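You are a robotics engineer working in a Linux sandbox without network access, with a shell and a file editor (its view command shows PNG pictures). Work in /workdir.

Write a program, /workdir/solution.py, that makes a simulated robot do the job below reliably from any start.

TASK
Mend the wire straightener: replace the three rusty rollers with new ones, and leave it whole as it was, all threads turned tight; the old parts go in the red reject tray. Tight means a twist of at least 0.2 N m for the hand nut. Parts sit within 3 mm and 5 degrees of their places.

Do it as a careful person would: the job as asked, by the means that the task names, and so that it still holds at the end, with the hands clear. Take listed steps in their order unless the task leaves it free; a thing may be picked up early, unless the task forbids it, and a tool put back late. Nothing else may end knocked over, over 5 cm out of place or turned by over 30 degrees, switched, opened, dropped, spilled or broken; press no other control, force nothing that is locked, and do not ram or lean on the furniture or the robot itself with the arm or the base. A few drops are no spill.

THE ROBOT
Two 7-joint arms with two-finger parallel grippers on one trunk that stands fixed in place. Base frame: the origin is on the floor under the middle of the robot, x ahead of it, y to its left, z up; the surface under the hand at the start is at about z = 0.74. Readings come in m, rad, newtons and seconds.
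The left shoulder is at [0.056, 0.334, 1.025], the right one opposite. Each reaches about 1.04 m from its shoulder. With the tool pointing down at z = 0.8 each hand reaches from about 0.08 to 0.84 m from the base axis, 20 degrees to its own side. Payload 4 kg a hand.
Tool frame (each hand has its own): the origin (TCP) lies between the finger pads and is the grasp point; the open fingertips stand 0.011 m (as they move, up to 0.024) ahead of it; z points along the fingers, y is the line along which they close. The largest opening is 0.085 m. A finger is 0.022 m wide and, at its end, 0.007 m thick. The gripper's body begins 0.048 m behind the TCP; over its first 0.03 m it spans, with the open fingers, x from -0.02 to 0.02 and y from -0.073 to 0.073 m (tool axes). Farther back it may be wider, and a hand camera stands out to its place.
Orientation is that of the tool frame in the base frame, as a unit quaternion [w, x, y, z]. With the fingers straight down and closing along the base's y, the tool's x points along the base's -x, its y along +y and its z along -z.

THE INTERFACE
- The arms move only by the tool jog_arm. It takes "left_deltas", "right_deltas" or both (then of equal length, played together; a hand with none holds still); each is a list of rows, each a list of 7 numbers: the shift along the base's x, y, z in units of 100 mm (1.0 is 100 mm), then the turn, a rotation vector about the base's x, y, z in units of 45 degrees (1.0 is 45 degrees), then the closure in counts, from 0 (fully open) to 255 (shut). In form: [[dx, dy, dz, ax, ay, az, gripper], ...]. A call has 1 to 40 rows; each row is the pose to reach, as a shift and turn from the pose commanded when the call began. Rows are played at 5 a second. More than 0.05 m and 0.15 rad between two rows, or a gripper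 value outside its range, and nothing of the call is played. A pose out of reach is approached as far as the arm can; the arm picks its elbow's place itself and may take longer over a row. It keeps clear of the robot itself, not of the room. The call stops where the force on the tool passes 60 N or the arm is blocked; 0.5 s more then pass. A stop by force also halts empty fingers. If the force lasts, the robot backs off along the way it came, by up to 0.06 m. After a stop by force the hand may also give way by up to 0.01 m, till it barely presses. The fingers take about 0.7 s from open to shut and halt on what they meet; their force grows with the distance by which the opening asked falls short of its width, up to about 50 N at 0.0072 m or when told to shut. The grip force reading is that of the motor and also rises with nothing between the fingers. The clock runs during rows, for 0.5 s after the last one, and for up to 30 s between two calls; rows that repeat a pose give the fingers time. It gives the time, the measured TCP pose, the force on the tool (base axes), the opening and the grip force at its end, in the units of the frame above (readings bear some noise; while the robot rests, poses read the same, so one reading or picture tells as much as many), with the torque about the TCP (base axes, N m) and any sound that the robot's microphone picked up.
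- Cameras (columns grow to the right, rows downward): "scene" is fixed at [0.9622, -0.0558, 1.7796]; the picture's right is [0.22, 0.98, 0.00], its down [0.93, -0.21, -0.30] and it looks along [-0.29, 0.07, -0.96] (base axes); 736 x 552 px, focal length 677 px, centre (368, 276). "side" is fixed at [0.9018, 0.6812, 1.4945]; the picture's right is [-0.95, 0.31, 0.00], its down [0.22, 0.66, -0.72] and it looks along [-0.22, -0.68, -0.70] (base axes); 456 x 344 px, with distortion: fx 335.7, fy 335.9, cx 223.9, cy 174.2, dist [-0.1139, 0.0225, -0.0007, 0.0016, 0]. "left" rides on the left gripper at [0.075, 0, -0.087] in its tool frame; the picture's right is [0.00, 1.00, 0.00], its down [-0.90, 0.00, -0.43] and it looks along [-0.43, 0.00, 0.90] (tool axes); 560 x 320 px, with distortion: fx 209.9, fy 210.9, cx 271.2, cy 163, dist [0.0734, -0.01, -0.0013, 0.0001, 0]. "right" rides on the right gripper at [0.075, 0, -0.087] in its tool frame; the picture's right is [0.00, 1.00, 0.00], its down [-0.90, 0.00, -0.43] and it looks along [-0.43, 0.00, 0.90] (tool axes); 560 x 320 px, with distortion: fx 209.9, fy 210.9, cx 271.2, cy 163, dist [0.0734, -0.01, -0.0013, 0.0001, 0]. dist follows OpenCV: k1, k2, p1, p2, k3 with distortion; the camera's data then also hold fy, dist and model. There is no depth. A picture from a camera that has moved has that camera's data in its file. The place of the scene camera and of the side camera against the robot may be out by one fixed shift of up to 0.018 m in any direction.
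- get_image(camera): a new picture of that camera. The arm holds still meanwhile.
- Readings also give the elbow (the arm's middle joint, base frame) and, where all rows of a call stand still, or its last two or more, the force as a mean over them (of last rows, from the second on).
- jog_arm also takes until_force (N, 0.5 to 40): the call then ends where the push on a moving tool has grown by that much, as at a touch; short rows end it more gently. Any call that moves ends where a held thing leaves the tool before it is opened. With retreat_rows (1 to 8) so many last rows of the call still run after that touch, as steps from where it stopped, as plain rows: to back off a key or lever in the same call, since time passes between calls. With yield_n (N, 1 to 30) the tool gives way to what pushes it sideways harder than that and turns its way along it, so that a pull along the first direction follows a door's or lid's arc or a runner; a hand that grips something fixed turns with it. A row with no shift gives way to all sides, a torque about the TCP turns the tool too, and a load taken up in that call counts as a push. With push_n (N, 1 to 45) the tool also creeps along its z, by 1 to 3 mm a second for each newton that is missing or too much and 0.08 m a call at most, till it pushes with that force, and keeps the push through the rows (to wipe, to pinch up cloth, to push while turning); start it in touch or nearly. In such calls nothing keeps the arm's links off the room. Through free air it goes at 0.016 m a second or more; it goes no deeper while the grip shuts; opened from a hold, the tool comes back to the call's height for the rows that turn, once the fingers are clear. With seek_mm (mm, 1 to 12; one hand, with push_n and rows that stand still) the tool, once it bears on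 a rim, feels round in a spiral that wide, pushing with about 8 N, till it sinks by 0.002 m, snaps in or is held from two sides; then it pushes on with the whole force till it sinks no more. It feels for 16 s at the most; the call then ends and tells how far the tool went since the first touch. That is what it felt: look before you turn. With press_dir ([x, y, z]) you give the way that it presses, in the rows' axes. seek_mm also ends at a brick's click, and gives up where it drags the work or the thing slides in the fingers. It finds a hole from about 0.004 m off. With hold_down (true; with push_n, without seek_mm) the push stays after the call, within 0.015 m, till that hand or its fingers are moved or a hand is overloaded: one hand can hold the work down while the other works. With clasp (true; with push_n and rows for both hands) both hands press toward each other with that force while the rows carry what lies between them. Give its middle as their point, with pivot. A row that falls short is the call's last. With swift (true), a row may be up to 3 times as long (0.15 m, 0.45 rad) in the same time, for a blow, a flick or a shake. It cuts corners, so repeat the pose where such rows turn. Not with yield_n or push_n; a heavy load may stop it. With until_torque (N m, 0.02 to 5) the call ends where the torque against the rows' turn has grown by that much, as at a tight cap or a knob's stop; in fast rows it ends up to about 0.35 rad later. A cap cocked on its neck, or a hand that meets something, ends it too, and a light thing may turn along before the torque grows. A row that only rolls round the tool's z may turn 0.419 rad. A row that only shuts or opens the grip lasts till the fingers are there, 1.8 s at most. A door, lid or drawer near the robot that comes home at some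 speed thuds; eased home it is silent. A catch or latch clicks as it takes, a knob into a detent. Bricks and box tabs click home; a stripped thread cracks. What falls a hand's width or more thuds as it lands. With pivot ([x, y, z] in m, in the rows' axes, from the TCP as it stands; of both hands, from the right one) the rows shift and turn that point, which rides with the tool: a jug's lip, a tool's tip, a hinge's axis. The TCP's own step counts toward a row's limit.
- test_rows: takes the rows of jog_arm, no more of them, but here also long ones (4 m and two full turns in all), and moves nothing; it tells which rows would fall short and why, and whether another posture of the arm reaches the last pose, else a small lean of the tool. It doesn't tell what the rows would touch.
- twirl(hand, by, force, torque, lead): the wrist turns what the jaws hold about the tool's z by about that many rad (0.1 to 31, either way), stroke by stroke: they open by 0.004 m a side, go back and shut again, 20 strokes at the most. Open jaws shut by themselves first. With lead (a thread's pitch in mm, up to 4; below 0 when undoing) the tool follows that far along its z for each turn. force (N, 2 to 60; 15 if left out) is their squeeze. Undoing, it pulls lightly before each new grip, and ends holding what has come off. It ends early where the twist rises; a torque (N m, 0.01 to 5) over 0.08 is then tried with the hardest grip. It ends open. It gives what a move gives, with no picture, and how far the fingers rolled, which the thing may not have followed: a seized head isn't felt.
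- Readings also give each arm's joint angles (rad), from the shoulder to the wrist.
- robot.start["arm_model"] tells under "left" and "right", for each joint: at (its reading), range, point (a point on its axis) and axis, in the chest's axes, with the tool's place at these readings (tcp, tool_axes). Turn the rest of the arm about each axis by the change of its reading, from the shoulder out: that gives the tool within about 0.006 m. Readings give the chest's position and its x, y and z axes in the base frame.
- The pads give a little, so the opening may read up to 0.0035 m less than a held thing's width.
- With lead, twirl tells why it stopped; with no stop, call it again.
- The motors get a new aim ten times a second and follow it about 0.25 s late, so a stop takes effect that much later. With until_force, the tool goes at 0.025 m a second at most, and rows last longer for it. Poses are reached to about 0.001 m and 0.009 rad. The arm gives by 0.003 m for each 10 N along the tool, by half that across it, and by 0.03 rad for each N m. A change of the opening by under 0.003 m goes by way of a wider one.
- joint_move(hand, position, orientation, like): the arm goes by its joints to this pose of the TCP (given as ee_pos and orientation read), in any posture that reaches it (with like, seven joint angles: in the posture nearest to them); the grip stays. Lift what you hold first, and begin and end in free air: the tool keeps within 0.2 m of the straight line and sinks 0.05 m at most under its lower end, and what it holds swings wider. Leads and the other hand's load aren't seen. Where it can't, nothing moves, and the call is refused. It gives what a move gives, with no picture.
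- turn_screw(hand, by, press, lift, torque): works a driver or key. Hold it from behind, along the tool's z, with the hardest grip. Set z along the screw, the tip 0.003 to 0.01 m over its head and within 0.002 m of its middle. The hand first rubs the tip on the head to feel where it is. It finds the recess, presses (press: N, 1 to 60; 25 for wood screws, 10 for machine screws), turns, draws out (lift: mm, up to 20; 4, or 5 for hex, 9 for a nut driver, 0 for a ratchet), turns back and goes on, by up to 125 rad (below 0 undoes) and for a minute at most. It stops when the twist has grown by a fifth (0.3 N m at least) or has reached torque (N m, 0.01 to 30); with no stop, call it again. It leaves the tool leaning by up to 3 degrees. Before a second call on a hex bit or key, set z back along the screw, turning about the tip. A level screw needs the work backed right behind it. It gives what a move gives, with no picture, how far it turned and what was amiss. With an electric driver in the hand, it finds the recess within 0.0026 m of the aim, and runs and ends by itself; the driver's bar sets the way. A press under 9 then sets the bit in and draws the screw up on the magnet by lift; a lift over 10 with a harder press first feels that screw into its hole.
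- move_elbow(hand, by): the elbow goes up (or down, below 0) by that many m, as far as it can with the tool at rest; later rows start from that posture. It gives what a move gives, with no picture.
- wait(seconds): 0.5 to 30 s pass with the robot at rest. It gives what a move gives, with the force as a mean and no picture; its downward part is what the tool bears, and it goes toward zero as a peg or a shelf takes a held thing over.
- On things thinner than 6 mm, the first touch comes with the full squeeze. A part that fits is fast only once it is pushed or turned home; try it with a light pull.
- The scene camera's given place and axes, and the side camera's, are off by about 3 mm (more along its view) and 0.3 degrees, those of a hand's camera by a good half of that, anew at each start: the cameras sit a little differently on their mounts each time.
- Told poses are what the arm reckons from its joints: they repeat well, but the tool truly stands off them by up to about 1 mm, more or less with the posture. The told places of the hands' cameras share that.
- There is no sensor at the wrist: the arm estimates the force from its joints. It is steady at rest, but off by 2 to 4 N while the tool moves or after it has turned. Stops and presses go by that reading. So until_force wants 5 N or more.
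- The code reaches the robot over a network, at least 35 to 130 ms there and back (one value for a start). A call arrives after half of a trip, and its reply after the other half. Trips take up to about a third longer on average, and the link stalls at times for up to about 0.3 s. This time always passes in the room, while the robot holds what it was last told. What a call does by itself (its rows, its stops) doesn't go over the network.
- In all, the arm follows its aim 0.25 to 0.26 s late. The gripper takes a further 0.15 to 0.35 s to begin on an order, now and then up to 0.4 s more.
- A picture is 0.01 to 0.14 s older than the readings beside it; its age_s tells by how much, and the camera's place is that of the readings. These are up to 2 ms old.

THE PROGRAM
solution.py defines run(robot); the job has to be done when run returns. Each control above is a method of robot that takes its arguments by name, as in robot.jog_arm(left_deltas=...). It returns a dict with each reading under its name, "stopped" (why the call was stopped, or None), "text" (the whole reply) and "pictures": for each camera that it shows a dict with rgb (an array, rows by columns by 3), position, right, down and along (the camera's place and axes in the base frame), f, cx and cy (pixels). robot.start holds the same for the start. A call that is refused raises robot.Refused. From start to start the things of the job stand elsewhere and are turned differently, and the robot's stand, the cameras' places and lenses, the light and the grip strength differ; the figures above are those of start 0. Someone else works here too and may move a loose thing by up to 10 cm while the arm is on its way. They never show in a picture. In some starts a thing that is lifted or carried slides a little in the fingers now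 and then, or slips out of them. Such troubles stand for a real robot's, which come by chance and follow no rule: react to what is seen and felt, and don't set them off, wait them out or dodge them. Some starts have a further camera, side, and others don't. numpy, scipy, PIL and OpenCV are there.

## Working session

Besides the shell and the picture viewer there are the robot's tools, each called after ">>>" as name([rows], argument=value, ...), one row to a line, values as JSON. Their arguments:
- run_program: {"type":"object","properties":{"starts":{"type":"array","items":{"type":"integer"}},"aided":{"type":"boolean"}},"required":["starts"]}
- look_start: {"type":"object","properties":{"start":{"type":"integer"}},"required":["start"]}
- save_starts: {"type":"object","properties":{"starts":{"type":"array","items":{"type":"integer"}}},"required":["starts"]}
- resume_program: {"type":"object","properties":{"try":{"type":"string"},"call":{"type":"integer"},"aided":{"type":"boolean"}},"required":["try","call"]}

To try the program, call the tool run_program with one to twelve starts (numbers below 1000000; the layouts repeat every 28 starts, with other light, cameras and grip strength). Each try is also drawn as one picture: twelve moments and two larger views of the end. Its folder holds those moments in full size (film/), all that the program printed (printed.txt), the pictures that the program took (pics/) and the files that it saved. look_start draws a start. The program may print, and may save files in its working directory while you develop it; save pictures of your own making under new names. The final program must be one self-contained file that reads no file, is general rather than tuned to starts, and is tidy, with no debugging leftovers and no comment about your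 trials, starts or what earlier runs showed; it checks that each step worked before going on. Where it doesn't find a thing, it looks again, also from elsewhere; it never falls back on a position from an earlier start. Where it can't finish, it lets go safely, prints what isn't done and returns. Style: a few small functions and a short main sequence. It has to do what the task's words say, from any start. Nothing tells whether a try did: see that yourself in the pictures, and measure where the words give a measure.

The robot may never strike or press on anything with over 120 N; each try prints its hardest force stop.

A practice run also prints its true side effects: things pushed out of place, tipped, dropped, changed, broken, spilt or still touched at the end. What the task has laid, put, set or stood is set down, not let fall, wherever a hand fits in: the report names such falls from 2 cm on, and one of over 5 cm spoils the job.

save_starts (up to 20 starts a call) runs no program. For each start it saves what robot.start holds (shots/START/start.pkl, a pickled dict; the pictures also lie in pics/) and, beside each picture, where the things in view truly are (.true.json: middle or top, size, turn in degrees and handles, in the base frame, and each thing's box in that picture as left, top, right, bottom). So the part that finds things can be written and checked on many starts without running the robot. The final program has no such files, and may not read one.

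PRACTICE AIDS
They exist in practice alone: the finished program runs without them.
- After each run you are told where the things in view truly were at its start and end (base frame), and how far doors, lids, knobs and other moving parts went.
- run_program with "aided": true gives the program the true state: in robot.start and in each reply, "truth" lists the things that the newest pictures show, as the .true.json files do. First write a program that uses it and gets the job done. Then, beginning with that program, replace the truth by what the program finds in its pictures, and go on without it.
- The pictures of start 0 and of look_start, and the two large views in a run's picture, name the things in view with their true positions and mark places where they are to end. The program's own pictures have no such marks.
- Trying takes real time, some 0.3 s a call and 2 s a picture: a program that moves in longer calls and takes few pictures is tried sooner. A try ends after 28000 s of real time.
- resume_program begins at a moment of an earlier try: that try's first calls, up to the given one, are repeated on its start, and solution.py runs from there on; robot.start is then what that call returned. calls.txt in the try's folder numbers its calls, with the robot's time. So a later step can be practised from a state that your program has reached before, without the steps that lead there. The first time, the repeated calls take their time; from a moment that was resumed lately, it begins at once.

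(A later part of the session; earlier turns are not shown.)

>>> run_program(starts=[0,14,16,20,22,1,2,4], aided=true)

```text
start 0: the program ran to its end; ended at 300 s after 133 calls; force stops 7, the hardest at 85 N; side effects: none; picture: runs/013_start0/film.png
truly, at the start (base frame, m): straightener body middle [0.706, 0.094, 0.775], turned 127.0 degrees; grooved roller middle [0.746, 0.007, 0.773], turned 127.0 degrees; grooved roller middle [0.875, -0.223, 0.749], turned 129.0 degrees; grooved roller middle [0.691, -0.338, 0.749], turned -117.0 degrees; grooved roller middle [0.722, 0.106, 0.773], turned 127.0 degrees; grooved roller middle [0.671, 0.106, 0.773], turned 127.0 degrees; grooved roller middle [0.684, 0.155, 0.773], turned 127.0 degrees; grooved roller middle [0.599, -0.118, 0.749], turned 29.0 degrees; long keeper bar middle [0.69, 0.082, 0.788], turned 127.0 degrees; short keeper bar middle [0.722, 0.106, 0.788], turned 127.0 degrees; roller guard middle [0.706, 0.094, 0.809], turned 127.0 degrees; hand nut middle [0.793, -0.022, 0.808], turned 127.0 degrees; hand nut middle [0.618, 0.209, 0.808], turned 127.0 degrees; rusty roller middle [0.759, 0.056, 0.773], turned 127.0 degrees; rusty roller middle [0.708, 0.057, 0.773], turned 127.0 degrees; rusty roller middle [0.634, 0.156, 0.773], turned 127.0 degrees
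truly, at the end (base frame, m): straightener body middle [0.698, 0.069, 0.775], turned 119.0 degrees; grooved roller middle [0.726, -0.022, 0.773], turned 119.0 degrees; grooved roller middle [0.875, -0.223, 0.749], turned 129.0 degrees; grooved roller middle [0.691, -0.338, 0.749], turned -117.0 degrees; grooved roller middle [0.715, 0.078, 0.773], turned 119.0 degrees; grooved roller middle [0.665, 0.086, 0.773], turned 119.0 degrees; grooved roller middle [0.684, 0.132, 0.773], turned 119.0 degrees; grooved roller middle [0.599, -0.118, 0.749], turned 29.0 degrees; long keeper bar middle [0.681, 0.058, 0.788], turned 119.0 degrees; short keeper bar middle [0.715, 0.078, 0.788], turned 120.0 degrees; roller guard middle [0.698, 0.069, 0.809], turned 119.0 degrees; hand nut middle [0.769, -0.058, 0.815], turned -28.0 degrees; hand nut middle [0.626, 0.195, 0.808], turned 120.0 degrees; rusty roller middle [0.746, 0.025, 0.773], turned 119.0 degrees; rusty roller middle [0.695, 0.032, 0.773], turned 119.0 degrees; rusty roller middle [0.635, 0.14, 0.773], turned 119.0 degrees
Stopped: the right arm was stopped on its way (stopped in row 5 (right hand): the force on the tool passed its limit at 76 N (the readings are from after the stop); the commanded pose is now the measured one). Not done: take_apart, swap_rollers, put_together, go_home

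start 14: the program ran to its end; ended at 1042 s after 482 calls; force stops 0; side effects: none; picture: runs/013_start14/film.png
truly, at the start (base frame, m): straightener body middle [0.535, -0.028, 0.775], turned 97.0 degrees; grooved roller middle [0.527, -0.122, 0.773], turned 97.0 degrees; grooved roller middle [0.573, -0.408, 0.749], turned -67.0 degrees; grooved roller middle [0.708, -0.091, 0.749], turned -137.0 degrees; grooved roller middle [0.555, -0.025, 0.773], turned 97.0 degrees; grooved roller middle [0.511, 0.001, 0.773], turned 97.0 degrees; grooved roller middle [0.547, 0.036, 0.773], turned 97.0 degrees; grooved roller middle [0.885, -0.165, 0.758], turned -81.0 degrees; long keeper bar middle [0.515, -0.03, 0.788], turned 97.0 degrees; short keeper bar middle [0.555, -0.025, 0.788], turned 97.0 degrees; roller guard middle [0.535, -0.028, 0.809], turned 97.0 degrees; hand nut middle [0.553, -0.171, 0.808], turned 97.0 degrees; hand nut middle [0.516, 0.116, 0.808], turned 97.0 degrees; rusty roller middle [0.563, -0.086, 0.773], turned 97.0 degrees; rusty roller middle [0.519, -0.061, 0.773], turned 97.0 degrees; rusty roller middle [0.503, 0.062, 0.773], turned 97.0 degrees
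truly, at the end (base frame, m): straightener body middle [0.535, -0.028, 0.775], turned 97.0 degrees; grooved roller middle [0.527, -0.123, 0.773], turned 97.0 degrees; grooved roller middle [0.562, -0.087, 0.773], turned -23.0 degrees; grooved roller middle [0.519, -0.061, 0.773], turned -154.0 degrees; grooved roller middle [0.555, -0.025, 0.773], turned 97.0 degrees; grooved roller middle [0.511, 0.001, 0.773], turned 97.0 degrees; grooved roller middle [0.547, 0.036, 0.773], turned 97.0 degrees; grooved roller middle [0.503, 0.062, 0.773], turned -25.0 degrees; long keeper bar middle [0.515, -0.03, 0.788], turned 97.0 degrees; short keeper bar middle [0.555, -0.025, 0.788], turned 97.0 degrees; roller guard middle [0.535, -0.027, 0.809], turned 97.0 degrees; hand nut middle [0.553, -0.171, 0.808], turned -31.0 degrees; hand nut middle [0.516, 0.116, 0.808], turned -38.0 degrees; rusty roller middle [0.681, 0.25, 0.753], turned -180.0 degrees; rusty roller middle [0.565, 0.249, 0.753], turned 80.0 degrees; rusty roller middle [0.623, 0.251, 0.753], turned 130.0 degrees
The rollers are replaced and the straightener is whole and tight.

start 16: the program ran to its end; ended at 1096 s after 483 calls; force stops 0; side effects: none; picture: runs/013_start16/film.png
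truly, at the start (base frame, m): straightener body middle [0.632, -0.075, 0.775], turned 83.0 degrees; grooved roller middle [0.601, -0.165, 0.773], turned 83.0 degrees; grooved roller middle [0.612, -0.466, 0.749], turned 174.0 degrees; grooved roller middle [0.771, -0.251, 0.754], turned -107.0 degrees; grooved roller middle [0.652, -0.077, 0.773], turned 83.0 degrees; grooved roller middle [0.616, -0.042, 0.773], turned 83.0 degrees; grooved roller middle [0.66, -0.016, 0.773], turned 83.0 degrees; grooved roller middle [0.916, -0.294, 0.749], turned -10.0 degrees; long keeper bar middle [0.612, -0.073, 0.788], turned 83.0 degrees; short keeper bar middle [0.652, -0.077, 0.788], turned 83.0 degrees; roller guard middle [0.632, -0.075, 0.809], turned 83.0 degrees; hand nut middle [0.614, -0.219, 0.808], turned 83.0 degrees; hand nut middle [0.65, 0.069, 0.808], turned 83.0 degrees; rusty roller middle [0.644, -0.139, 0.773], turned 83.0 degrees; rusty roller middle [0.608, -0.103, 0.773], turned 83.0 degrees; rusty roller middle [0.624, 0.02, 0.773], turned 83.0 degrees
truly, at the end (base frame, m): straightener body middle [0.632, -0.075, 0.775], turned 83.0 degrees; grooved roller middle [0.601, -0.165, 0.773], turned 83.0 degrees; grooved roller middle [0.644, -0.139, 0.773], turned -148.0 degrees; grooved roller middle [0.609, -0.103, 0.773], turned -170.0 degrees; grooved roller middle [0.652, -0.077, 0.773], turned 83.0 degrees; grooved roller middle [0.616, -0.041, 0.773], turned 83.0 degrees; grooved roller middle [0.66, -0.016, 0.773], turned 83.0 degrees; grooved roller middle [0.624, 0.02, 0.773], turned 90.0 degrees; long keeper bar middle [0.612, -0.073, 0.788], turned 83.0 degrees; short keeper bar middle [0.652, -0.078, 0.788], turned 83.0 degrees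; roller guard middle [0.632, -0.076, 0.809], turned -97.0 degrees; hand nut middle [0.614, -0.219, 0.808], turned -51.0 degrees; hand nut middle [0.65, 0.069, 0.808], turned 50.0 degrees; rusty roller middle [0.688, 0.198, 0.753], turned 100.0 degrees; rusty roller middle [0.571, 0.201, 0.753], turned 80.0 degrees; rusty roller middle [0.627, 0.203, 0.753], turned 127.0 degrees
The rollers are replaced and the straightener is whole and tight.

start 20: the program ran to its end; ended at 781 s after 363 calls; force stops 0; side effects: none; picture: runs/013_start20/film.png
truly, at the start (base frame, m): straightener body middle [0.692, 0.053, 0.775], turned -92.0 degrees; grooved roller middle [0.716, 0.145, 0.773], turned -92.0 degrees; grooved roller middle [1.017, 0.303, 0.749], turned 55.0 degrees; grooved roller middle [0.597, 0.264, 0.749], turned 173.0 degrees; grooved roller middle [0.672, 0.053, 0.773], turned -92.0 degrees; grooved roller middle [0.71, 0.021, 0.773], turned -92.0 degrees; grooved roller middle [0.669, -0.008, 0.773], turned -92.0 degrees; grooved roller middle [0.803, 0.196, 0.749], turned -18.0 degrees; long keeper bar middle [0.712, 0.052, 0.788], turned -92.0 degrees; short keeper bar middle [0.672, 0.053, 0.788], turned -92.0 degrees; roller guard middle [0.692, 0.053, 0.809], turned -92.0 degrees; hand nut middle [0.698, 0.198, 0.808], turned -92.0 degrees; hand nut middle [0.685, -0.092, 0.808], turned -92.0 degrees; rusty roller middle [0.674, 0.115, 0.773], turned -93.0 degrees; rusty roller middle [0.713, 0.083, 0.773], turned -92.0 degrees; rusty roller middle [0.708, -0.041, 0.773], turned -92.0 degrees
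truly, at the end (base frame, m): straightener body middle [0.692, 0.053, 0.775], turned -92.0 degrees; grooved roller middle [0.716, 0.145, 0.773], turned -92.0 degrees; grooved roller middle [0.707, -0.041, 0.773], turned 9.0 degrees; grooved roller middle [0.713, 0.083, 0.773], turned -152.0 degrees; grooved roller middle [0.672, 0.053, 0.773], turned -92.0 degrees; grooved roller middle [0.71, 0.021, 0.773], turned -92.0 degrees; grooved roller middle [0.669, -0.008, 0.773], turned -92.0 degrees; grooved roller middle [0.674, 0.115, 0.773], turned -7.0 degrees; long keeper bar middle [0.712, 0.051, 0.788], turned -93.0 degrees; short keeper bar middle [0.672, 0.053, 0.788], turned -92.0 degrees; roller guard middle [0.692, 0.052, 0.809], turned -92.0 degrees; hand nut middle [0.723, 0.159, 0.808], turned -72.0 degrees; hand nut middle [0.65, -0.181, 0.748], turned 177.0 degrees; rusty roller middle [0.759, -0.251, 0.753], turned -80.0 degrees; rusty roller middle [0.874, -0.25, 0.753], turned -121.0 degrees; rusty roller middle [0.816, -0.251, 0.753], turned -40.0 degrees
Stopped: the straightener has moved. Not done: put_together, go_home

start 22: the program ran to its end; ended at 1008 s after 443 calls; force stops 0; side effects: none; picture: runs/013_start22/film.png
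truly, at the start (base frame, m): straightener body middle [0.617, 0.0, 0.775], turned 137.0 degrees; grooved roller middle [0.671, -0.078, 0.773], turned 137.0 degrees; grooved roller middle [0.777, -0.21, 0.749], turned 114.0 degrees; grooved roller middle [0.63, -0.205, 0.749], turned -174.0 degrees; grooved roller middle [0.631, 0.014, 0.773], turned 137.0 degrees; grooved roller middle [0.581, 0.007, 0.773], turned 137.0 degrees; grooved roller middle [0.586, 0.057, 0.773], turned 137.0 degrees; grooved roller middle [0.517, -0.428, 0.749], turned 87.0 degrees; long keeper bar middle [0.603, -0.015, 0.788], turned 137.0 degrees; short keeper bar middle [0.631, 0.015, 0.788], turned 137.0 degrees; roller guard middle [0.617, 0.0, 0.809], turned 137.0 degrees; hand nut middle [0.723, -0.099, 0.808], turned 137.0 degrees; hand nut middle [0.512, 0.099, 0.808], turned 137.0 degrees; rusty roller middle [0.676, -0.028, 0.773], turned 137.0 degrees; rusty roller middle [0.626, -0.036, 0.773], turned 137.0 degrees; rusty roller middle [0.536, 0.049, 0.773], turned 137.0 degrees
truly, at the end (base frame, m): straightener body middle [0.617, 0.0, 0.775], turned 137.0 degrees; grooved roller middle [0.671, -0.079, 0.773], turned 137.0 degrees; grooved roller middle [0.536, 0.049, 0.773], turned 92.0 degrees; grooved roller middle [0.626, -0.036, 0.773], turned -142.0 degrees; grooved roller middle [0.631, 0.014, 0.773], turned 137.0 degrees; grooved roller middle [0.581, 0.007, 0.773], turned 137.0 degrees; grooved roller middle [0.586, 0.057, 0.773], turned 137.0 degrees; grooved roller middle [0.676, -0.028, 0.773], turned -179.0 degrees; long keeper bar middle [0.603, -0.015, 0.788], turned 137.0 degrees; short keeper bar middle [0.631, 0.014, 0.788], turned 136.0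 degrees; roller guard middle [0.617, -0.001, 0.809], turned 137.0 degrees; hand nut middle [0.723, -0.1, 0.808], turned 10.0 degrees; hand nut middle [0.512, 0.099, 0.808], turned 6.0 degrees; rusty roller middle [0.689, 0.253, 0.753], turned -174.0 degrees; rusty roller middle [0.572, 0.253, 0.753], turned 80.0 degrees; rusty roller middle [0.627, 0.254, 0.753], turned 156.0 degrees
The rollers are replaced and the straightener is whole and tight.

start 1: the program ran to its end; ended at 1031 s after 467 calls; force stops 0; side effects: none; picture: runs/013_start1/film.png
truly, at the start (base frame, m): straightener body middle [0.626, -0.046, 0.775], turned 117.0 degrees; grooved roller middle [0.651, -0.138, 0.773], turned 117.0 degrees; grooved roller middle [0.591, -0.412, 0.749], turned 178.0 degrees; grooved roller middle [0.688, -0.256, 0.754], turned -55.0 degrees; grooved roller middle [0.643, -0.037, 0.773], turned 117.0 degrees; grooved roller middle [0.594, -0.028, 0.773], turned 117.0 degrees; grooved roller middle [0.615, 0.018, 0.773], turned 117.0 degrees; grooved roller middle [0.824, -0.413, 0.749], turned -169.0 degrees; long keeper bar middle [0.608, -0.055, 0.788], turned 117.0 degrees; short keeper bar middle [0.643, -0.037, 0.788], turned 117.0 degrees; roller guard middle [0.626, -0.046, 0.809], turned 117.0 degrees; hand nut middle [0.692, -0.175, 0.808], turned 117.0 degrees; hand nut middle [0.559, 0.083, 0.808], turned 117.0 degrees; rusty roller middle [0.672, -0.092, 0.773], turned 117.0 degrees; rusty roller middle [0.622, -0.083, 0.773], turned 117.0 degrees; rusty roller middle [0.565, 0.027, 0.773], turned 117.0 degrees
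truly, at the end (base frame, m): straightener body middle [0.626, -0.046, 0.775], turned 117.0 degrees; grooved roller middle [0.651, -0.138, 0.773], turned 117.0 degrees; grooved roller middle [0.671, -0.092, 0.773], turned -113.0 degrees; grooved roller middle [0.622, -0.083, 0.773], turned -56.0 degrees; grooved roller middle [0.643, -0.037, 0.773], turned 117.0 degrees; grooved roller middle [0.593, -0.027, 0.773], turned 118.0 degrees; grooved roller middle [0.615, 0.018, 0.773], turned 117.0 degrees; grooved roller middle [0.565, 0.028, 0.773], turned 163.0 degrees; long keeper bar middle [0.608, -0.055, 0.788], turned 117.0 degrees; short keeper bar middle [0.644, -0.037, 0.788], turned 118.0 degrees; roller guard middle [0.626, -0.046, 0.809], turned 118.0 degrees; hand nut middle [0.692, -0.175, 0.808], turned 6.0 degrees; hand nut middle [0.559, 0.083, 0.808], turned 4.0 degrees; rusty roller middle [0.688, 0.25, 0.753], turned -179.0 degrees; rusty roller middle [0.571, 0.251, 0.753], turned 80.0 degrees; rusty roller middle [0.628, 0.251, 0.753], turned 140.0 degrees
The rollers are replaced and the straightener is whole and tight.

start 2: the program ran to its end; ended at 1226 s after 526 calls; force stops 0; side effects: none; picture: runs/013_start2/film.png
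truly, at the start (base frame, m): straightener body middle [0.695, 0.074, 0.775], turned 105.0 degrees; grooved roller middle [0.699, -0.021, 0.773], turned 105.0 degrees; grooved roller middle [0.55, -0.024, 0.749], turned 121.0 degrees; grooved roller middle [0.559, -0.113, 0.749], turned 31.0 degrees; grooved roller middle [0.714, 0.079, 0.773], turned 105.0 degrees; grooved roller middle [0.667, 0.099, 0.773], turned 105.0 degrees; grooved roller middle [0.698, 0.139, 0.773], turned 105.0 degrees; grooved roller middle [0.774, -0.173, 0.759], turned 172.0 degrees; long keeper bar middle [0.675, 0.069, 0.788], turned 105.0 degrees; short keeper bar middle [0.714, 0.079, 0.788], turned 105.0 degrees; roller guard middle [0.695, 0.074, 0.809], turned 105.0 degrees; hand nut middle [0.732, -0.066, 0.808], turned 105.0 degrees; hand nut middle [0.657, 0.214, 0.808], turned 105.0 degrees; rusty roller middle [0.73, 0.019, 0.773], turned 105.0 degrees; rusty roller middle [0.683, 0.039, 0.773], turned 105.0 degrees; rusty roller middle [0.651, 0.158, 0.773], turned 105.0 degrees
truly, at the end (base frame, m): straightener body middle [0.695, 0.074, 0.775], turned 105.0 degrees; grooved roller middle [0.7, -0.022, 0.773], turned 104.0 degrees; grooved roller middle [0.684, 0.039, 0.773], turned 169.0 degrees; grooved roller middle [0.73, 0.019, 0.773], turned 52.0 degrees; grooved roller middle [0.714, 0.079, 0.773], turned 105.0 degrees; grooved roller middle [0.668, 0.098, 0.773], turned 105.0 degrees; grooved roller middle [0.698, 0.139, 0.773], turned 105.0 degrees; grooved roller middle [0.652, 0.158, 0.773], turned -146.0 degrees; long keeper bar middle [0.676, 0.069, 0.788], turned 105.0 degrees; short keeper bar middle [0.714, 0.079, 0.788], turned 105.0 degrees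; roller guard middle [0.694, 0.073, 0.809], turned 105.0 degrees; hand nut middle [0.732, -0.066, 0.808], turned 84.0 degrees; hand nut middle [0.657, 0.214, 0.808], turned -11.0 degrees; rusty roller middle [0.687, 0.35, 0.753], turned -170.0 degrees; rusty roller middle [0.571, 0.349, 0.753], turned 90.0 degrees; rusty roller middle [0.627, 0.352, 0.753], turned 139.0 degrees
The rollers are replaced and the straightener is whole and tight.

start 4: the program ran to its end; ended at 1047 s after 489 calls; force stops 0; side effects: none; picture: runs/013_start4/film.png
truly, at the start (base frame, m): straightener body middle [0.584, 0.113, 0.775], turned -58.0 degrees; grooved roller middle [0.55, 0.203, 0.773], turned -58.0 degrees; grooved roller middle [0.539, 0.353, 0.749], turned -21.0 degrees; grooved roller middle [0.84, 0.096, 0.749], turned 140.0 degrees; grooved roller middle [0.567, 0.103, 0.773], turned -58.0 degrees; grooved roller middle [0.617, 0.098, 0.773], turned -58.0 degrees; grooved roller middle [0.6, 0.05, 0.773], turned -58.0 degrees; grooved roller middle [0.812, 0.421, 0.755], turned -73.0 degrees; long keeper bar middle [0.6, 0.124, 0.788], turned -58.0 degrees; short keeper bar middle [0.567, 0.103, 0.788], turned -57.0 degrees; roller guard middle [0.584, 0.113, 0.809], turned -58.0 degrees; hand nut middle [0.506, 0.236, 0.808], turned -58.0 degrees; hand nut middle [0.661, -0.009, 0.808], turned -58.0 degrees; rusty roller middle [0.533, 0.155, 0.773], turned -58.0 degrees; rusty roller middle [0.584, 0.15, 0.773], turned -58.0 degrees; rusty roller middle [0.65, 0.046, 0.773], turned -58.0 degrees
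truly, at the end (base frame, m): straightener body middle [0.583, 0.113, 0.775], turned -57.0 degrees; grooved roller middle [0.55, 0.202, 0.773], turned -57.0 degrees; grooved roller middle [0.584, 0.15, 0.773], turned -84.0 degrees; grooved roller middle [0.534, 0.155, 0.773], turned -170.0 degrees; grooved roller middle [0.567, 0.102, 0.773], turned -58.0 degrees; grooved roller middle [0.617, 0.098, 0.773], turned -57.0 degrees; grooved roller middle [0.6, 0.05, 0.773], turned -58.0 degrees; grooved roller middle [0.651, 0.046, 0.773], turned -120.0 degrees; long keeper bar middle [0.6, 0.125, 0.788], turned -57.0 degrees; short keeper bar middle [0.567, 0.102, 0.788], turned -58.0 degrees; roller guard middle [0.584, 0.113, 0.809], turned -57.0 degrees; hand nut middle [0.505, 0.236, 0.808], turned 180.0 degrees; hand nut middle [0.661, -0.009, 0.808], turned -168.0 degrees; rusty roller middle [0.662, -0.15, 0.753], turned -70.0 degrees; rusty roller middle [0.777, -0.151, 0.753], turned -110.0 degrees; rusty roller middle [0.721, -0.151, 0.753], turned -21.0 degrees
The rollers are replaced and the straightener is whole and tight.
```

```bash
cd /workdir && ls && wc -l src/*.py
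```

```text
dev
pics
runs
shots
solution.py
src
start0
t.py
v
  200 src/a_model.py
  291 src/b_see.py
  301 src/c_arm.py
  176 src/d_find.py
  381 src/e_work.py
 1349 total
```

```bash
cd /workdir && cat src/a_model.py src/b_see.py
```

```text
"""Mend the wire straightener: take it apart, swap the rusty rollers and put it together again.

Every thing, the hands too, is modelled as a few rounded prisms. The same shapes serve to find
it in pictures, to tell what hides what, and to keep moves clear. Lengths are in metres.
"""
import contextlib
import itertools

import cv2
import numpy as np
from scipy.spatial.transform import Rotation

TABLE = 0.74
UP = np.array([0.0, 0.0, 1.0])
RNG = np.random.default_rng(0)


class Trouble(Exception):
    """A step could not be done."""


class Slipped(Trouble):
    """The part is not in the fingers."""


# ---------------------------------------------------------------- poses

def frame(shift=(0, 0, 0), turn=(0, 0, 0)):
    pose = np.eye(4)
    pose[:3, :3] = Rotation.from_rotvec(turn).as_matrix()
    pose[:3, 3] = shift
    return pose


def carried(pose, points):
    return points @ pose[:3, :3].T + pose[:3, 3]


def shifted(pose, shift):
    return frame(shift) @ pose


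def turn_of(pose):
    return Rotation.from_matrix(pose[:3, :3]).as_rotvec()


def tilt_of(pose):
    return np.arccos(min(abs(pose[2, 2]), 1.0))


def levelled(pose):
    return frame([*pose[:2, 3], TABLE], UP * np.arctan2(pose[1, 0], pose[0, 0]))


def wrapped(angle):
    return (angle + np.pi) % (2 * np.pi) - np.pi


inverse, norm = np.linalg.inv, np.linalg.norm


# ---------------------------------------------------------------- shapes

def block(length, width, bottom, top, x=0, y=0, corner=0):
    """An upright prism, given in mm. A flat one is only a marking or the mouth of a hole."""
    return np.array([x, y, bottom, top, length / 2, width / 2, corner]) / 1000


def disc(diameter, bottom, top, x=0, y=0):
    return block(diameter, diameter, bottom, top, x, y, diameter / 2)


LONG_ROW, SHORT_ROW, STUDS = (-93, -31, 31, 93), (-62, 0, 62), (-145, 145)
PINS = [(x, 20) for x in LONG_ROW] + [(x, -20) for x in SHORT_ROW]
ROLLER = [disc(43.4, 0, 18)] + [disc(ring, 18.6, 18.6) for ring in (27.3, 18.6, 12.3)]

# kind: (colour of the first prism, prisms)
KINDS = {
    "body": ("blue", [block(320.5, 100, 0, 19)]
             + [block(22, 59.5, 19, 54.8, x) for x in STUDS] + [disc(6.2, 55, 71.5, x) for x in STUDS]
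             + [disc(6.5, 19, 53.6, *pin) for pin in PINS] + [disc(22.3, 19, 24, *pin) for pin in PINS]),
    "roller": ("grey", ROLLER),
    "rusty roller": ("rust", ROLLER),
    "long bar": ("brass", [block(214.5, 20.4, 0, 12)] + [disc(10.6, 12.3, 12.3, x) for x in LONG_ROW]),
    "short bar": ("brass", [block(152.3, 20.4, 0, 12)] + [disc(10.6, 12.3, 12.3, x) for x in SHORT_ROW]),
    "guard": ("yellow", [block(70, 14.4, 6, top, corner=2) for top in (26.2, 6)] + [block(321, 93, 0, 4.5)]),
    "nut": ("dark", [disc(26.5, 5, 16), disc(8, 16, 16), disc(15.5, 0, 5)]),
    "tray": ("red", [block(200, 130, 30, 30, corner=10), block(191, 121, 0, 3)]
             + [block(3, 124, 0, 30, x) for x in (-98.5, 98.5)]
             + [block(194, 3, 0, 30, 0, y) for y in (-63.5, 63.5)]),
    "board": ("wood", [block(230, 70, 0, 10)] + [disc(8, 10, 21, x) for x in (-70, 0, 70)]),
    "sheet": ("white", [block(420, 300, -160, 0, y=150)]),
}
SHEET_SLOPE = 1.0

# A part that stands on edge is handled as a block of its size.
TWO_FACED = ("roller", "rusty roller", "long bar", "short bar")
ON_EDGE = " on edge"
KINDS.update({kind + ON_EDGE: (colour, [block(2000 * first[4], 1000 * first[3], 0, 2000 * first[5])])
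              for kind, (colour, (first, *_)) in KINDS.items() if kind in (*TWO_FACED, "nut")})


def outline(prism, spacing, grow=0.0):
    """Points round the top of a prism, with their outward normals."""
    x, y, _, top, half_x, half_y, corner = prism
    half = np.array([half_x, half_y]) - corner
    points, normals = [], []
    for k in range(4):
        out = np.array([np.cos(k * np.pi / 2), np.sin(k * np.pi / 2)])
        along = np.array([-out[1], out[0]])
        count = int(np.ceil(2 * half[1 - k % 2] / spacing - 1e-6))
        for t in (np.arange(count) + 0.5) / max(count, 1):
            points.append(half * (out + (2 * t - 1) * along))
            normals.append(out)
        count = int(np.ceil((corner + grow) * np.pi / 2 / spacing))
        for t in (np.arange(count) + 0.5) / max(count, 1) * np.pi / 2:
            points.append(half * (out + along))
            normals.append(np.cos(t) * out + np.sin(t) * along)
    normals = np.pad(normals, ((0, 0), (0, 1)))
    return np.pad(points, ((0, 0), (0, 1))) + (corner + grow) * normals + [x, y, top], normals


class Thing:
    """A rigid thing, placed in the room or on the thing that bears it."""

    def __init__(self, kind, place, bearer=None):
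        self.kind, self.place, self.bearer = kind, place, bearer
        self.seat = place

    @property
    def prisms(self):
        return KINDS[self.kind][1]

    @property
    def round(self):
        return self.prisms[0][4] == self.prisms[0][6]

    @property
    def middle(self):
        return UP * self.prisms[0][3] / 2

    @property
    def underside(self):
        """The lower edges, and the markings as they repeat below, as flat prisms."""
        heights = [p[2] if p[3] > p[2] else self.prisms[0][3] - p[2] for p in self.prisms]
        return [np.r_[p[:2], height, height, p[4:]] for p, height in zip(self.prisms, heights)]

    @property
    def pose(self):
        return self.bearer.pose @ self.place if self.bearer else self.place

    def flip(self):
        self.put(self.pose @ frame(2 * self.middle, [np.pi, 0, 0]), self.bearer)

    def put(self, pose, bearer):
        self.bearer = bearer
        self.place = inverse(bearer.pose) @ pose if bearer else pose

    def distance(self, points, opaque=False):
        """Signed distance from each point to the thing, or to what of it hides the view."""
        x, y, z = carried(inverse(self.pose), points).T
        prisms = self.prisms[:1] if opaque and self.kind == "guard" else self.prisms
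        nearest = np.inf
        for mid_x, mid_y, bottom, top, half_x, half_y, corner in prisms:
            if top > bottom:
                flat = beyond(abs(x - mid_x) - half_x + corner, abs(y - mid_y) - half_y + corner)
                nearest = np.minimum(nearest, beyond(flat - corner, np.maximum(bottom - z, z - top)))
        return nearest.T


def beyond(a, b):
    return np.hypot(np.maximum(a, 0), np.maximum(b, 0)) + np.minimum(np.maximum(a, b), 0)


def skin(prism, grow=0.0):
    """Points spread over the sides of a prism."""
    spacing = np.clip(min(prism[4:6]), 0.004, 0.016)
    ring = outline(prism, spacing, grow + 1e-5)[0]
    height = prism[3] - prism[2]
    return np.vstack([ring - UP * t for t in np.linspace(0, height, int(height / spacing / 1.5) + 2)])


def cloud(prisms):
    return np.vstack([skin(prism) for prism in prisms])


def distances(points, things):
    """The distance from each point to the nearest of the things, up to 0.06."""
    least = np.full(points.shape[:-1], 0.06)
    for thing in things:
        size = max(norm(abs(p[:2]) + p[4:6]) + abs(p[2:4]).max() for p in thing.prisms)
        near = norm(points - thing.pose[:3, 3], axis=-1) < size + 0.08
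        if near.any():
            margin = 0.012 * (thing.kind == "sheet")
            least[near] = np.minimum(least[near], thing.distance(points[near]) - margin)
    return least


def gap(points, things):
    return distances(points, things).min()
# ---------------------------------------------------------------- seeing

# Colours as log(red / green) and log(blue / green), less those of the table.
PALETTE = [("table", 0.0, 0.0), ("grey", 0.25, 0.16), ("blue", 0.08, 0.5), ("wood", 0.44, -0.11),
           ("floor", 0.28, -0.08), ("brass", 0.37, -0.42), ("yellow", 0.35, -1.3),
           ("rust", 0.52, 0.1), ("red", 1.15, 0.15)]
GRID = np.stack(np.meshgrid(np.arange(0.25, 1.15, 0.005), np.arange(-0.75, 0.75, 0.005)), -1)

# How far a pose may be out before a look: three shifts and three turns, in the thing's axes.
ON_TABLE = (0.005, 0.005, 0.0005, 0.003, 0.003, 0.03)
ON_SEAT = (0.001, 0.001, 0.002, 0.01, 0.01, 0.005)
ASKEW = (0.004, 0.004, 0.005, 0.2, 0.2, 0.03)
IN_HAND = (0.003, 0.0005, 0.003, 0.005, 0.06, 0.006)


class Picture:
    """A picture with its camera. Its part that the hands do not hide is marked as clear."""

    def __init__(self, data, mount, hands):
        self.data, self.mount = data, mount
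        rgb = cv2.GaussianBlur(np.float32(data["rgb"]), (0, 0), 0.6)
        self.shade = np.sqrt(rgb + 10)
        axes = np.column_stack([data["right"], data["down"], data["along"]])
        self.told = frame(data["position"], Rotation.from_matrix(axes).as_rotvec())
        logs = np.log(cv2.GaussianBlur(rgb, (0, 0), 0.8) + 4)
        tint = logs[..., ::2] - logs[..., 1:2]
        faded = tint.max(-1)
        table = faded < np.percentile(faded, 12) + 0.08
        self.tint = tint - np.median(tint[table], axis=0)
        self.light = logs.mean(-1) - np.median(logs[table].mean(-1))
        self.clear = ~self.covered(hands)

    def camera(self, change=np.zeros(6)):
        """The camera's pose, corrected for how it sits on its mount."""
        return self.told @ frame(*(self.mount + change).reshape(2, 3))

    def pixels(self, points, change=np.zeros(6)):
        x, y, z = np.moveaxis(carried(inverse(self.camera(change)), points), -1, 0)
        x, y = x / np.maximum(z, 1e-3), y / np.maximum(z, 1e-3)
        k1, k2, p1, p2, k3 = self.data.get("dist", np.zeros(5))
        r = np.minimum(x * x + y * y, 3.0)
        gain = 1 + r * (k1 + r * (k2 + r * k3)) + np.clip(2 * (p1 * y + p2 * x), -0.1, 0.1)
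        u = self.data["f"] * (x * gain + p2 * r) + self.data["cx"]
        v = self.data.get("fy", self.data["f"]) * (y * gain + p1 * r) + self.data["cy"]
        return np.stack([u, v], -1) - 0.5

    def coloured(self, colour):
        if colour in ("white", "dark"):
            return self.coloured("grey") & ((self.light > 0.3) == (colour == "white"))
        gaps = [norm(self.tint - entry[1:], axis=-1) for entry in PALETTE]
        return np.argmin(gaps, axis=0) == [entry[0] for entry in PALETTE].index(colour)

    def covered(self, things, grow=0.002):
        mask = np.zeros(self.shade.shape[:2], np.uint8)
        for thing in things:
            for prism in thing.prisms:
                points = carried(thing.pose, skin(prism, grow))
                points = points[carried(inverse(self.camera()), points)[:, 2] > 0.02]
                if len(points):
                    cv2.fillConvexPoly(mask, cv2.convexHull(np.int32(self.pixels(points))), 1)
        return mask > 0


def sample(image, pixels):
    """The image's values at a 2-d array of pixel positions; zero outside it."""
    return cv2.remap(np.float32(image), np.float32(pixels), None, cv2.INTER_LINEAR)


def misfit(picture, thing):
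    """The share of the thing's rim at which it is seen to fall short or to go on."""
    inside, outside = (outline(thing.prisms[0], 0.005, grow)[0] for grow in (-0.006, 0.008))

    def shows(colour, points):
        pixels = picture.pixels(carried(thing.pose, points[None]))
        return sample(picture.coloured(colour) & picture.clear, pixels)

    colour = KINDS[thing.kind][0]
    return shows("table", inside).mean() + np.mean(shows(colour, outside) * shows(colour, outside * [1, 1, 0]))


def search(picture, thing, others, around=None, radius=0.16):
    """Where on the table the thing's top is best seen by its colour, and how well (0 to 1)."""
    face = thing.prisms[0]
    rest = frame(turn=[SHEET_SLOPE * (thing.kind == "sheet"), 0, 0])
    spacing = (face[4] + face[5]) / 8
    rim = outline(face, spacing)[0]
    inside = carried(rest, np.vstack([rim + (rim.mean(0) - rim) * t for t in (0.05, 0.2, 0.5)]))
    outside = carried(rest, outline(face, spacing, 0.008)[0])
    shown = picture.clear & ~picture.covered(t for t in others if t.kind not in ("tray", "board"))
    seen = picture.coloured(KINDS[thing.kind][0]) & shown
    hit = sample(seen, picture.pixels(np.insert(GRID, 2, TABLE + face[3], axis=-1))) > 0.5
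    if around is not None:
        hit &= norm(GRID - around[:2], axis=-1) < radius + face[4]
    if not hit.any():
        return thing.pose, 0.0
    if thing.kind == "body":
        seen = np.maximum(seen, 0.5 * ~picture.coloured("table"))
    layers = np.float32(np.dstack([seen * shown, shown]))

    def placed(places, points):
        flat = (points[..., 0] + 1j * points[..., 1]) * np.exp(1j * places[:, 2:])
        height = np.broadcast_to(points[..., 2] + TABLE, flat.shape)
        return np.stack([flat.real + places[:, :1], flat.imag + places[:, 1:2], height], -1)

    def share(places, points):
        coloured, known = sample(layers, picture.pixels(placed(places, points))).mean(1).T
        return coloured / np.maximum(known, 0.35 if thing.kind == "sheet" else 0.85)

    places = np.column_stack([RNG.choice(GRID[hit], 6000), RNG.uniform(-np.pi, np.pi, 6000)])
    for scatter in 0.7 ** np.arange(11):
        foot, tip = np.moveaxis(placed(places, rest[:3, [3, 2]].T), 1, 0)
        sight = picture.camera()[:3, 3] - foot
        facing = ((tip - foot) * sight).sum(1) > 0.35 * norm(sight, axis=1)
        scores = (share(places, inside) - share(places, outside)) * facing
        best = places[np.argsort(-scores)[:int(4 + 40 * scatter)]]
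        steps = RNG.normal(size=(500, 3)) * scatter * [spacing, spacing, 0.2]
        places = np.vstack([best, RNG.choice(best, 500) + steps])
    x, y, yaw = places[0]
    return frame([x, y, TABLE], UP * yaw) @ rest, scores.max()


def visible_edges(picture, parts, things):
    """Points on the parts' upper edges that nothing hides, with their outward normals."""
    eye = picture.camera()[:3, 3]
    spacing = 2.5 * norm(eye - parts[0].pose[:3, 3]) / picture.data["f"]
    edges = [(part.pose, *outline(prism, spacing * (1 if prism[6] else 2))) for part in parts
             for prism in part.prisms + (part.underside if part.pose[2, 2] < 0.8 else [])]
    points = np.vstack([carried(pose, ring) for pose, ring, _ in edges])
    normals = np.vstack([out @ pose[:3, :3].T for pose, _, out in edges])
    shown = sample(picture.clear, picture.pixels(points[None]))[0] == 1
    sight = (eye - points) / norm(eye - points, axis=1, keepdims=True)
    rays = points[:, None] + sight[:, None] * np.geomspace(0.001, 0.1, 30)[:, None]
    for thing in things:
        if thing.kind not in ("hand", "tray", "sheet"):
            shown &= thing.distance(rays, opaque=True).min(1) > -0.0003
    return points[shown], normals[shown]


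OFFSETS = np.arange(-24, 24.1, 0.5)


def edge_profiles(picture, thing, things):
    """Edge strength across each expected edge, and how the edges move with thing and camera."""
    parts = [thing] + [part for part in things if part.bearer is thing]
    points, normals = visible_edges(picture, parts, things)
    if len(points) == 0:
        return np.zeros((0, len(OFFSETS))), np.zeros((0, 12))
    pixels = picture.pixels(points)
    along = picture.pixels(points + 1e-4 * np.cross(thing.pose[:3, 2], normals)) - pixels
    across = along[:, ::-1] * [-1, 1] / norm(along, axis=1, keepdims=True)
    line = pixels[:, None] + across[:, None] * OFFSETS[:, None]
    shade = cv2.remap(picture.shade, np.float32(line), None, cv2.INTER_CUBIC,
                      borderMode=cv2.BORDER_REPLICATE)
    slope = np.gradient(shade, 0.5, axis=1)
    strength = norm(slope - 0.5 * slope.mean(-1, keepdims=True), axis=-1)
    local = carried(inverse(thing.pose), points)
    moves = [picture.pixels(carried(thing.pose @ frame(d[:3], d[3:6]), local), d[6:]) - pixels
             for d in np.eye(12) * 1e-5]
    return strength ** 2 / (strength ** 2 + 0.1 ** 2), np.einsum("knd,nd->nk", moves, across) / 1e-5


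def nearest_edges(strength, window):
    """For each profile, the offset in pixels of the likeliest edge and its weight."""
    before, at, after = strength[:, :-2], strength[:, 1:-1], strength[:, 2:]
    bend = np.minimum(before - 2 * at + after, -1e-9)
    offset = OFFSETS[1:-1] + 0.25 * np.clip((before - after) / bend, -1, 1)
    weight = at * ((at > before) & (at >= after)) * np.exp(-0.5 * (offset / window) ** 2)
    choice = np.arange(len(at)), weight.argmax(1)
    return offset[choice], weight[choice]


def align(pictures, thing, things, spread, mount_spread=np.zeros(6)):
    """Fit the thing's pose, and the camera's mount, to the edges seen. Gives the share found.

    The spreads tell how far each may be out: three shifts and three turns, in its own axes.
    """
    spread = np.append(spread, mount_spread)
    moved = np.zeros(12)
    for window in (None, None, 1.5, 1.0, 0.8, 0.8):
        profiles = [edge_profiles(picture, thing, things) for picture in pictures]
        strength, motion = (np.vstack(part) for part in zip(*profiles))
        if len(strength) < 12:
            return 0.0
        motion = motion * spread
        if window:
            offset, weight = nearest_edges(strength, window)
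            pull = motion.T * weight
            step = np.linalg.solve(pull @ motion + np.eye(12), pull @ offset - moved)
        else:
            step = best_leap(strength, motion, moved)
        moved += step
        thing.put(thing.pose @ frame(*(step * spread)[:6].reshape(2, 3)), thing.bearer)
        pictures[0].mount += (step * spread)[6:]
    return weight.mean()


def best_leap(strength, motion, moved):
    """Search widely for the change that lays the most expected edges on seen ones."""
    rows = np.arange(0, len(strength), len(strength) // 400 + 1)
    ridges = strength - cv2.blur(strength, (15, 1))
    best = np.zeros((1, 12))
    for scatter in 0.65 ** np.arange(8):
        leaps = np.vstack([best, RNG.choice(best, 1000) + scatter * RNG.normal(size=(1000, 12))])
        columns = np.clip(np.rint(2 * (leaps @ motion[rows].T - OFFSETS[0])), 0, len(OFFSETS) - 1)
        scores = ridges[rows, np.int32(columns)].mean(1) - 0.002 * ((leaps + moved) ** 2).sum(1)
        best = leaps[np.argsort(-scores)[:15]] * motion.any(0)
    return best[0]


def clues(picture, part, others):
    """For each pixel: the part's colour, a clear view, and an edge as a vector at twice its angle."""
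    colour = KINDS[part.kind][0]
    alike = (colour, "white", "yellow") if colour in ("grey", "brass") else (colour, "white")
    explained = picture.covered(thing for thing in others if KINDS[thing.kind][0] in alike)
    slope = np.gradient(picture.shade, axis=0) - 1j * np.gradient(picture.shade, axis=1)
    edge = (slope ** 2).sum(-1) / ((abs(slope) ** 2).sum(-1) + 0.05)
    layers = np.dstack([picture.coloured(colour) * (1 - 0.6 * explained), picture.clear, edge.real, edge.imag])
    return cv2.GaussianBlur(np.float32(layers * picture.clear[..., None]), (0, 0), 0.8)


class Fallen:
    """Searches pictures for a part at any height and slant. A guess is its middle and three angles."""

    def __init__(self, pictures, part, others):
        self.pictures, self.part, self.others = pictures, part, others
        self.views = [(picture, clues(picture, part, others)) for picture in pictures]
        solids = [p for p in part.prisms if p[3] > p[2] and p[5] < 0.03]
        self.hull = RNG.permutation(np.vstack([skin(p, -0.002) for p in solids]) - part.middle)[:40] * [1, 1, 0.8]
        self.past_ends = np.outer([-1, 1], [part.prisms[0][4] + 0.014, 0, 0])
        rims = []
        for face in (part.prisms, part.underside):
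            for prism in face:
                ring, out = outline(prism, min(prism[5], 0.02) / 2)
                rims.append(np.stack([ring - part.middle, np.cross(UP, out), out * (prism is face[0])], 1))
        self.edges, self.tangents, self.sides = RNG.permutation(np.vstack(rims))[:120].swapaxes(0, 1)

    def coloured(self, points):
        seen, known, *_ = sum(sample(layers, picture.pixels(points)).mean(1) for picture, layers in self.views).T
        return seen / np.maximum(known, 1.5)

    def score(self, guesses):
        axes, middles = Rotation.from_euler("ZYX", guesses[:, 3:]).inv().as_matrix(), guesses[:, None, :3]
        body, points = self.hull @ axes + middles, self.edges @ axes + middles
        found = expected = 0
        for picture, layers in self.views:
            eye = (axes * (picture.camera()[:3, 3] - middles)).sum(-1)
            shown = (eye[:, 2:] * self.edges[:, 2] > 0) | (eye @ self.sides.T > 0)
            pixels = picture.pixels(points)
            angle = 2 * np.angle((picture.pixels(points + 1e-4 * self.tangents @ axes) - pixels) @ [1, 1j])
            _, known, cos, sin = np.moveaxis(sample(layers, pixels), -1, 0)
            found += (shown * (cos * np.cos(angle) + sin * np.sin(angle))).sum(1) / shown.sum(1)
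            expected += (shown * known).sum(1) / shown.sum(1)
        sunk = (distances(body[:, :16], self.others) < 0) | (body[:, :16, 2] < TABLE)
        colour = 0.5 * self.coloured(body) - 0.3 * self.coloured(self.past_ends @ axes + middles)
        return colour + found / np.maximum(expected, 2.2) - sunk.mean(1)

    def best(self, around, roll, height, leaning):
        """The best (score, pose) near a point, resting on the table or leaning higher up."""
        free = np.array([1, 1, leaning, 1, leaning, leaning])
        middles = RNG.uniform(-1, 1, (20000, 3)) * [0.14, 0.14, 0.045 * leaning] + [*around[:2], TABLE + height]
        for scatter in (0.006, 0.003):
            likely = self.coloured(middles[:, None] + RNG.normal(size=(8, 3)) * self.part.prisms[0][5] / 3) ** 4
            likely = likely * (distances(middles, self.others) > -0.004) + 1e-9
            middles = RNG.normal(RNG.choice(middles, 8000, p=likely / likely.sum()), scatter * free[:3])
        steps = free * np.r_[0.003, 0.003, 0.003, 0.004 / self.part.prisms[0][[4, 4, 5]]]
        guesses = np.hstack([middles, RNG.normal([0, 0, roll], [9, 3 * steps[4], 2 * steps[5]], (8000, 3))])
        for scatter in 0.8 ** np.arange(10):
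            guesses = guesses[np.argsort(-self.score(guesses))[:int(4 + 120 * scatter ** 2)]]
            trials = RNG.normal(guesses, scatter * steps, (16, *guesses.shape))
            trials[0] = guesses
            scores = self.score(trials.reshape(-1, 6)).reshape(16, -1)
            guesses = trials[scores.argmax(0), np.arange(len(guesses))]
        middle, angles = guesses[scores.max(0).argmax()].reshape(2, 3)
        self.part.put(frame(middle, Rotation.from_euler("ZYX", angles).as_rotvec()) @ frame(-self.part.middle), None)
        return scores.max() - 0.2 * leaning + self.refine(), self.part.pose

    def refine(self):
        """Fit the part's pose to the edges. Gives the share found, less what it sinks into things."""
        seen = align(self.pictures, self.part, self.others + [self.part], np.multiply(ASKEW, 0.4))
        points = carried(self.part.pose, cloud(self.part.prisms))
        depth = -min(np.percentile(distances(points, self.others), 5), points[:, 2].min() - TABLE)
        return seen - np.clip(100 * (depth - 0.0012), 0, 0.3)

    def fits(self, around):
        flat, on_edge = self.part.middle[2], self.part.prisms[0][5]
        rests = [(0, flat, False), (0, 0.05, True)]
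        rests += [(np.pi / 2, on_edge, False)] * (self.part.kind != "guard")
        rests += [(np.pi, flat, False), (np.pi, 0.05, True)] * (self.part.kind == "nut")
        return [self.best(around, *rest) for rest in rests]
```

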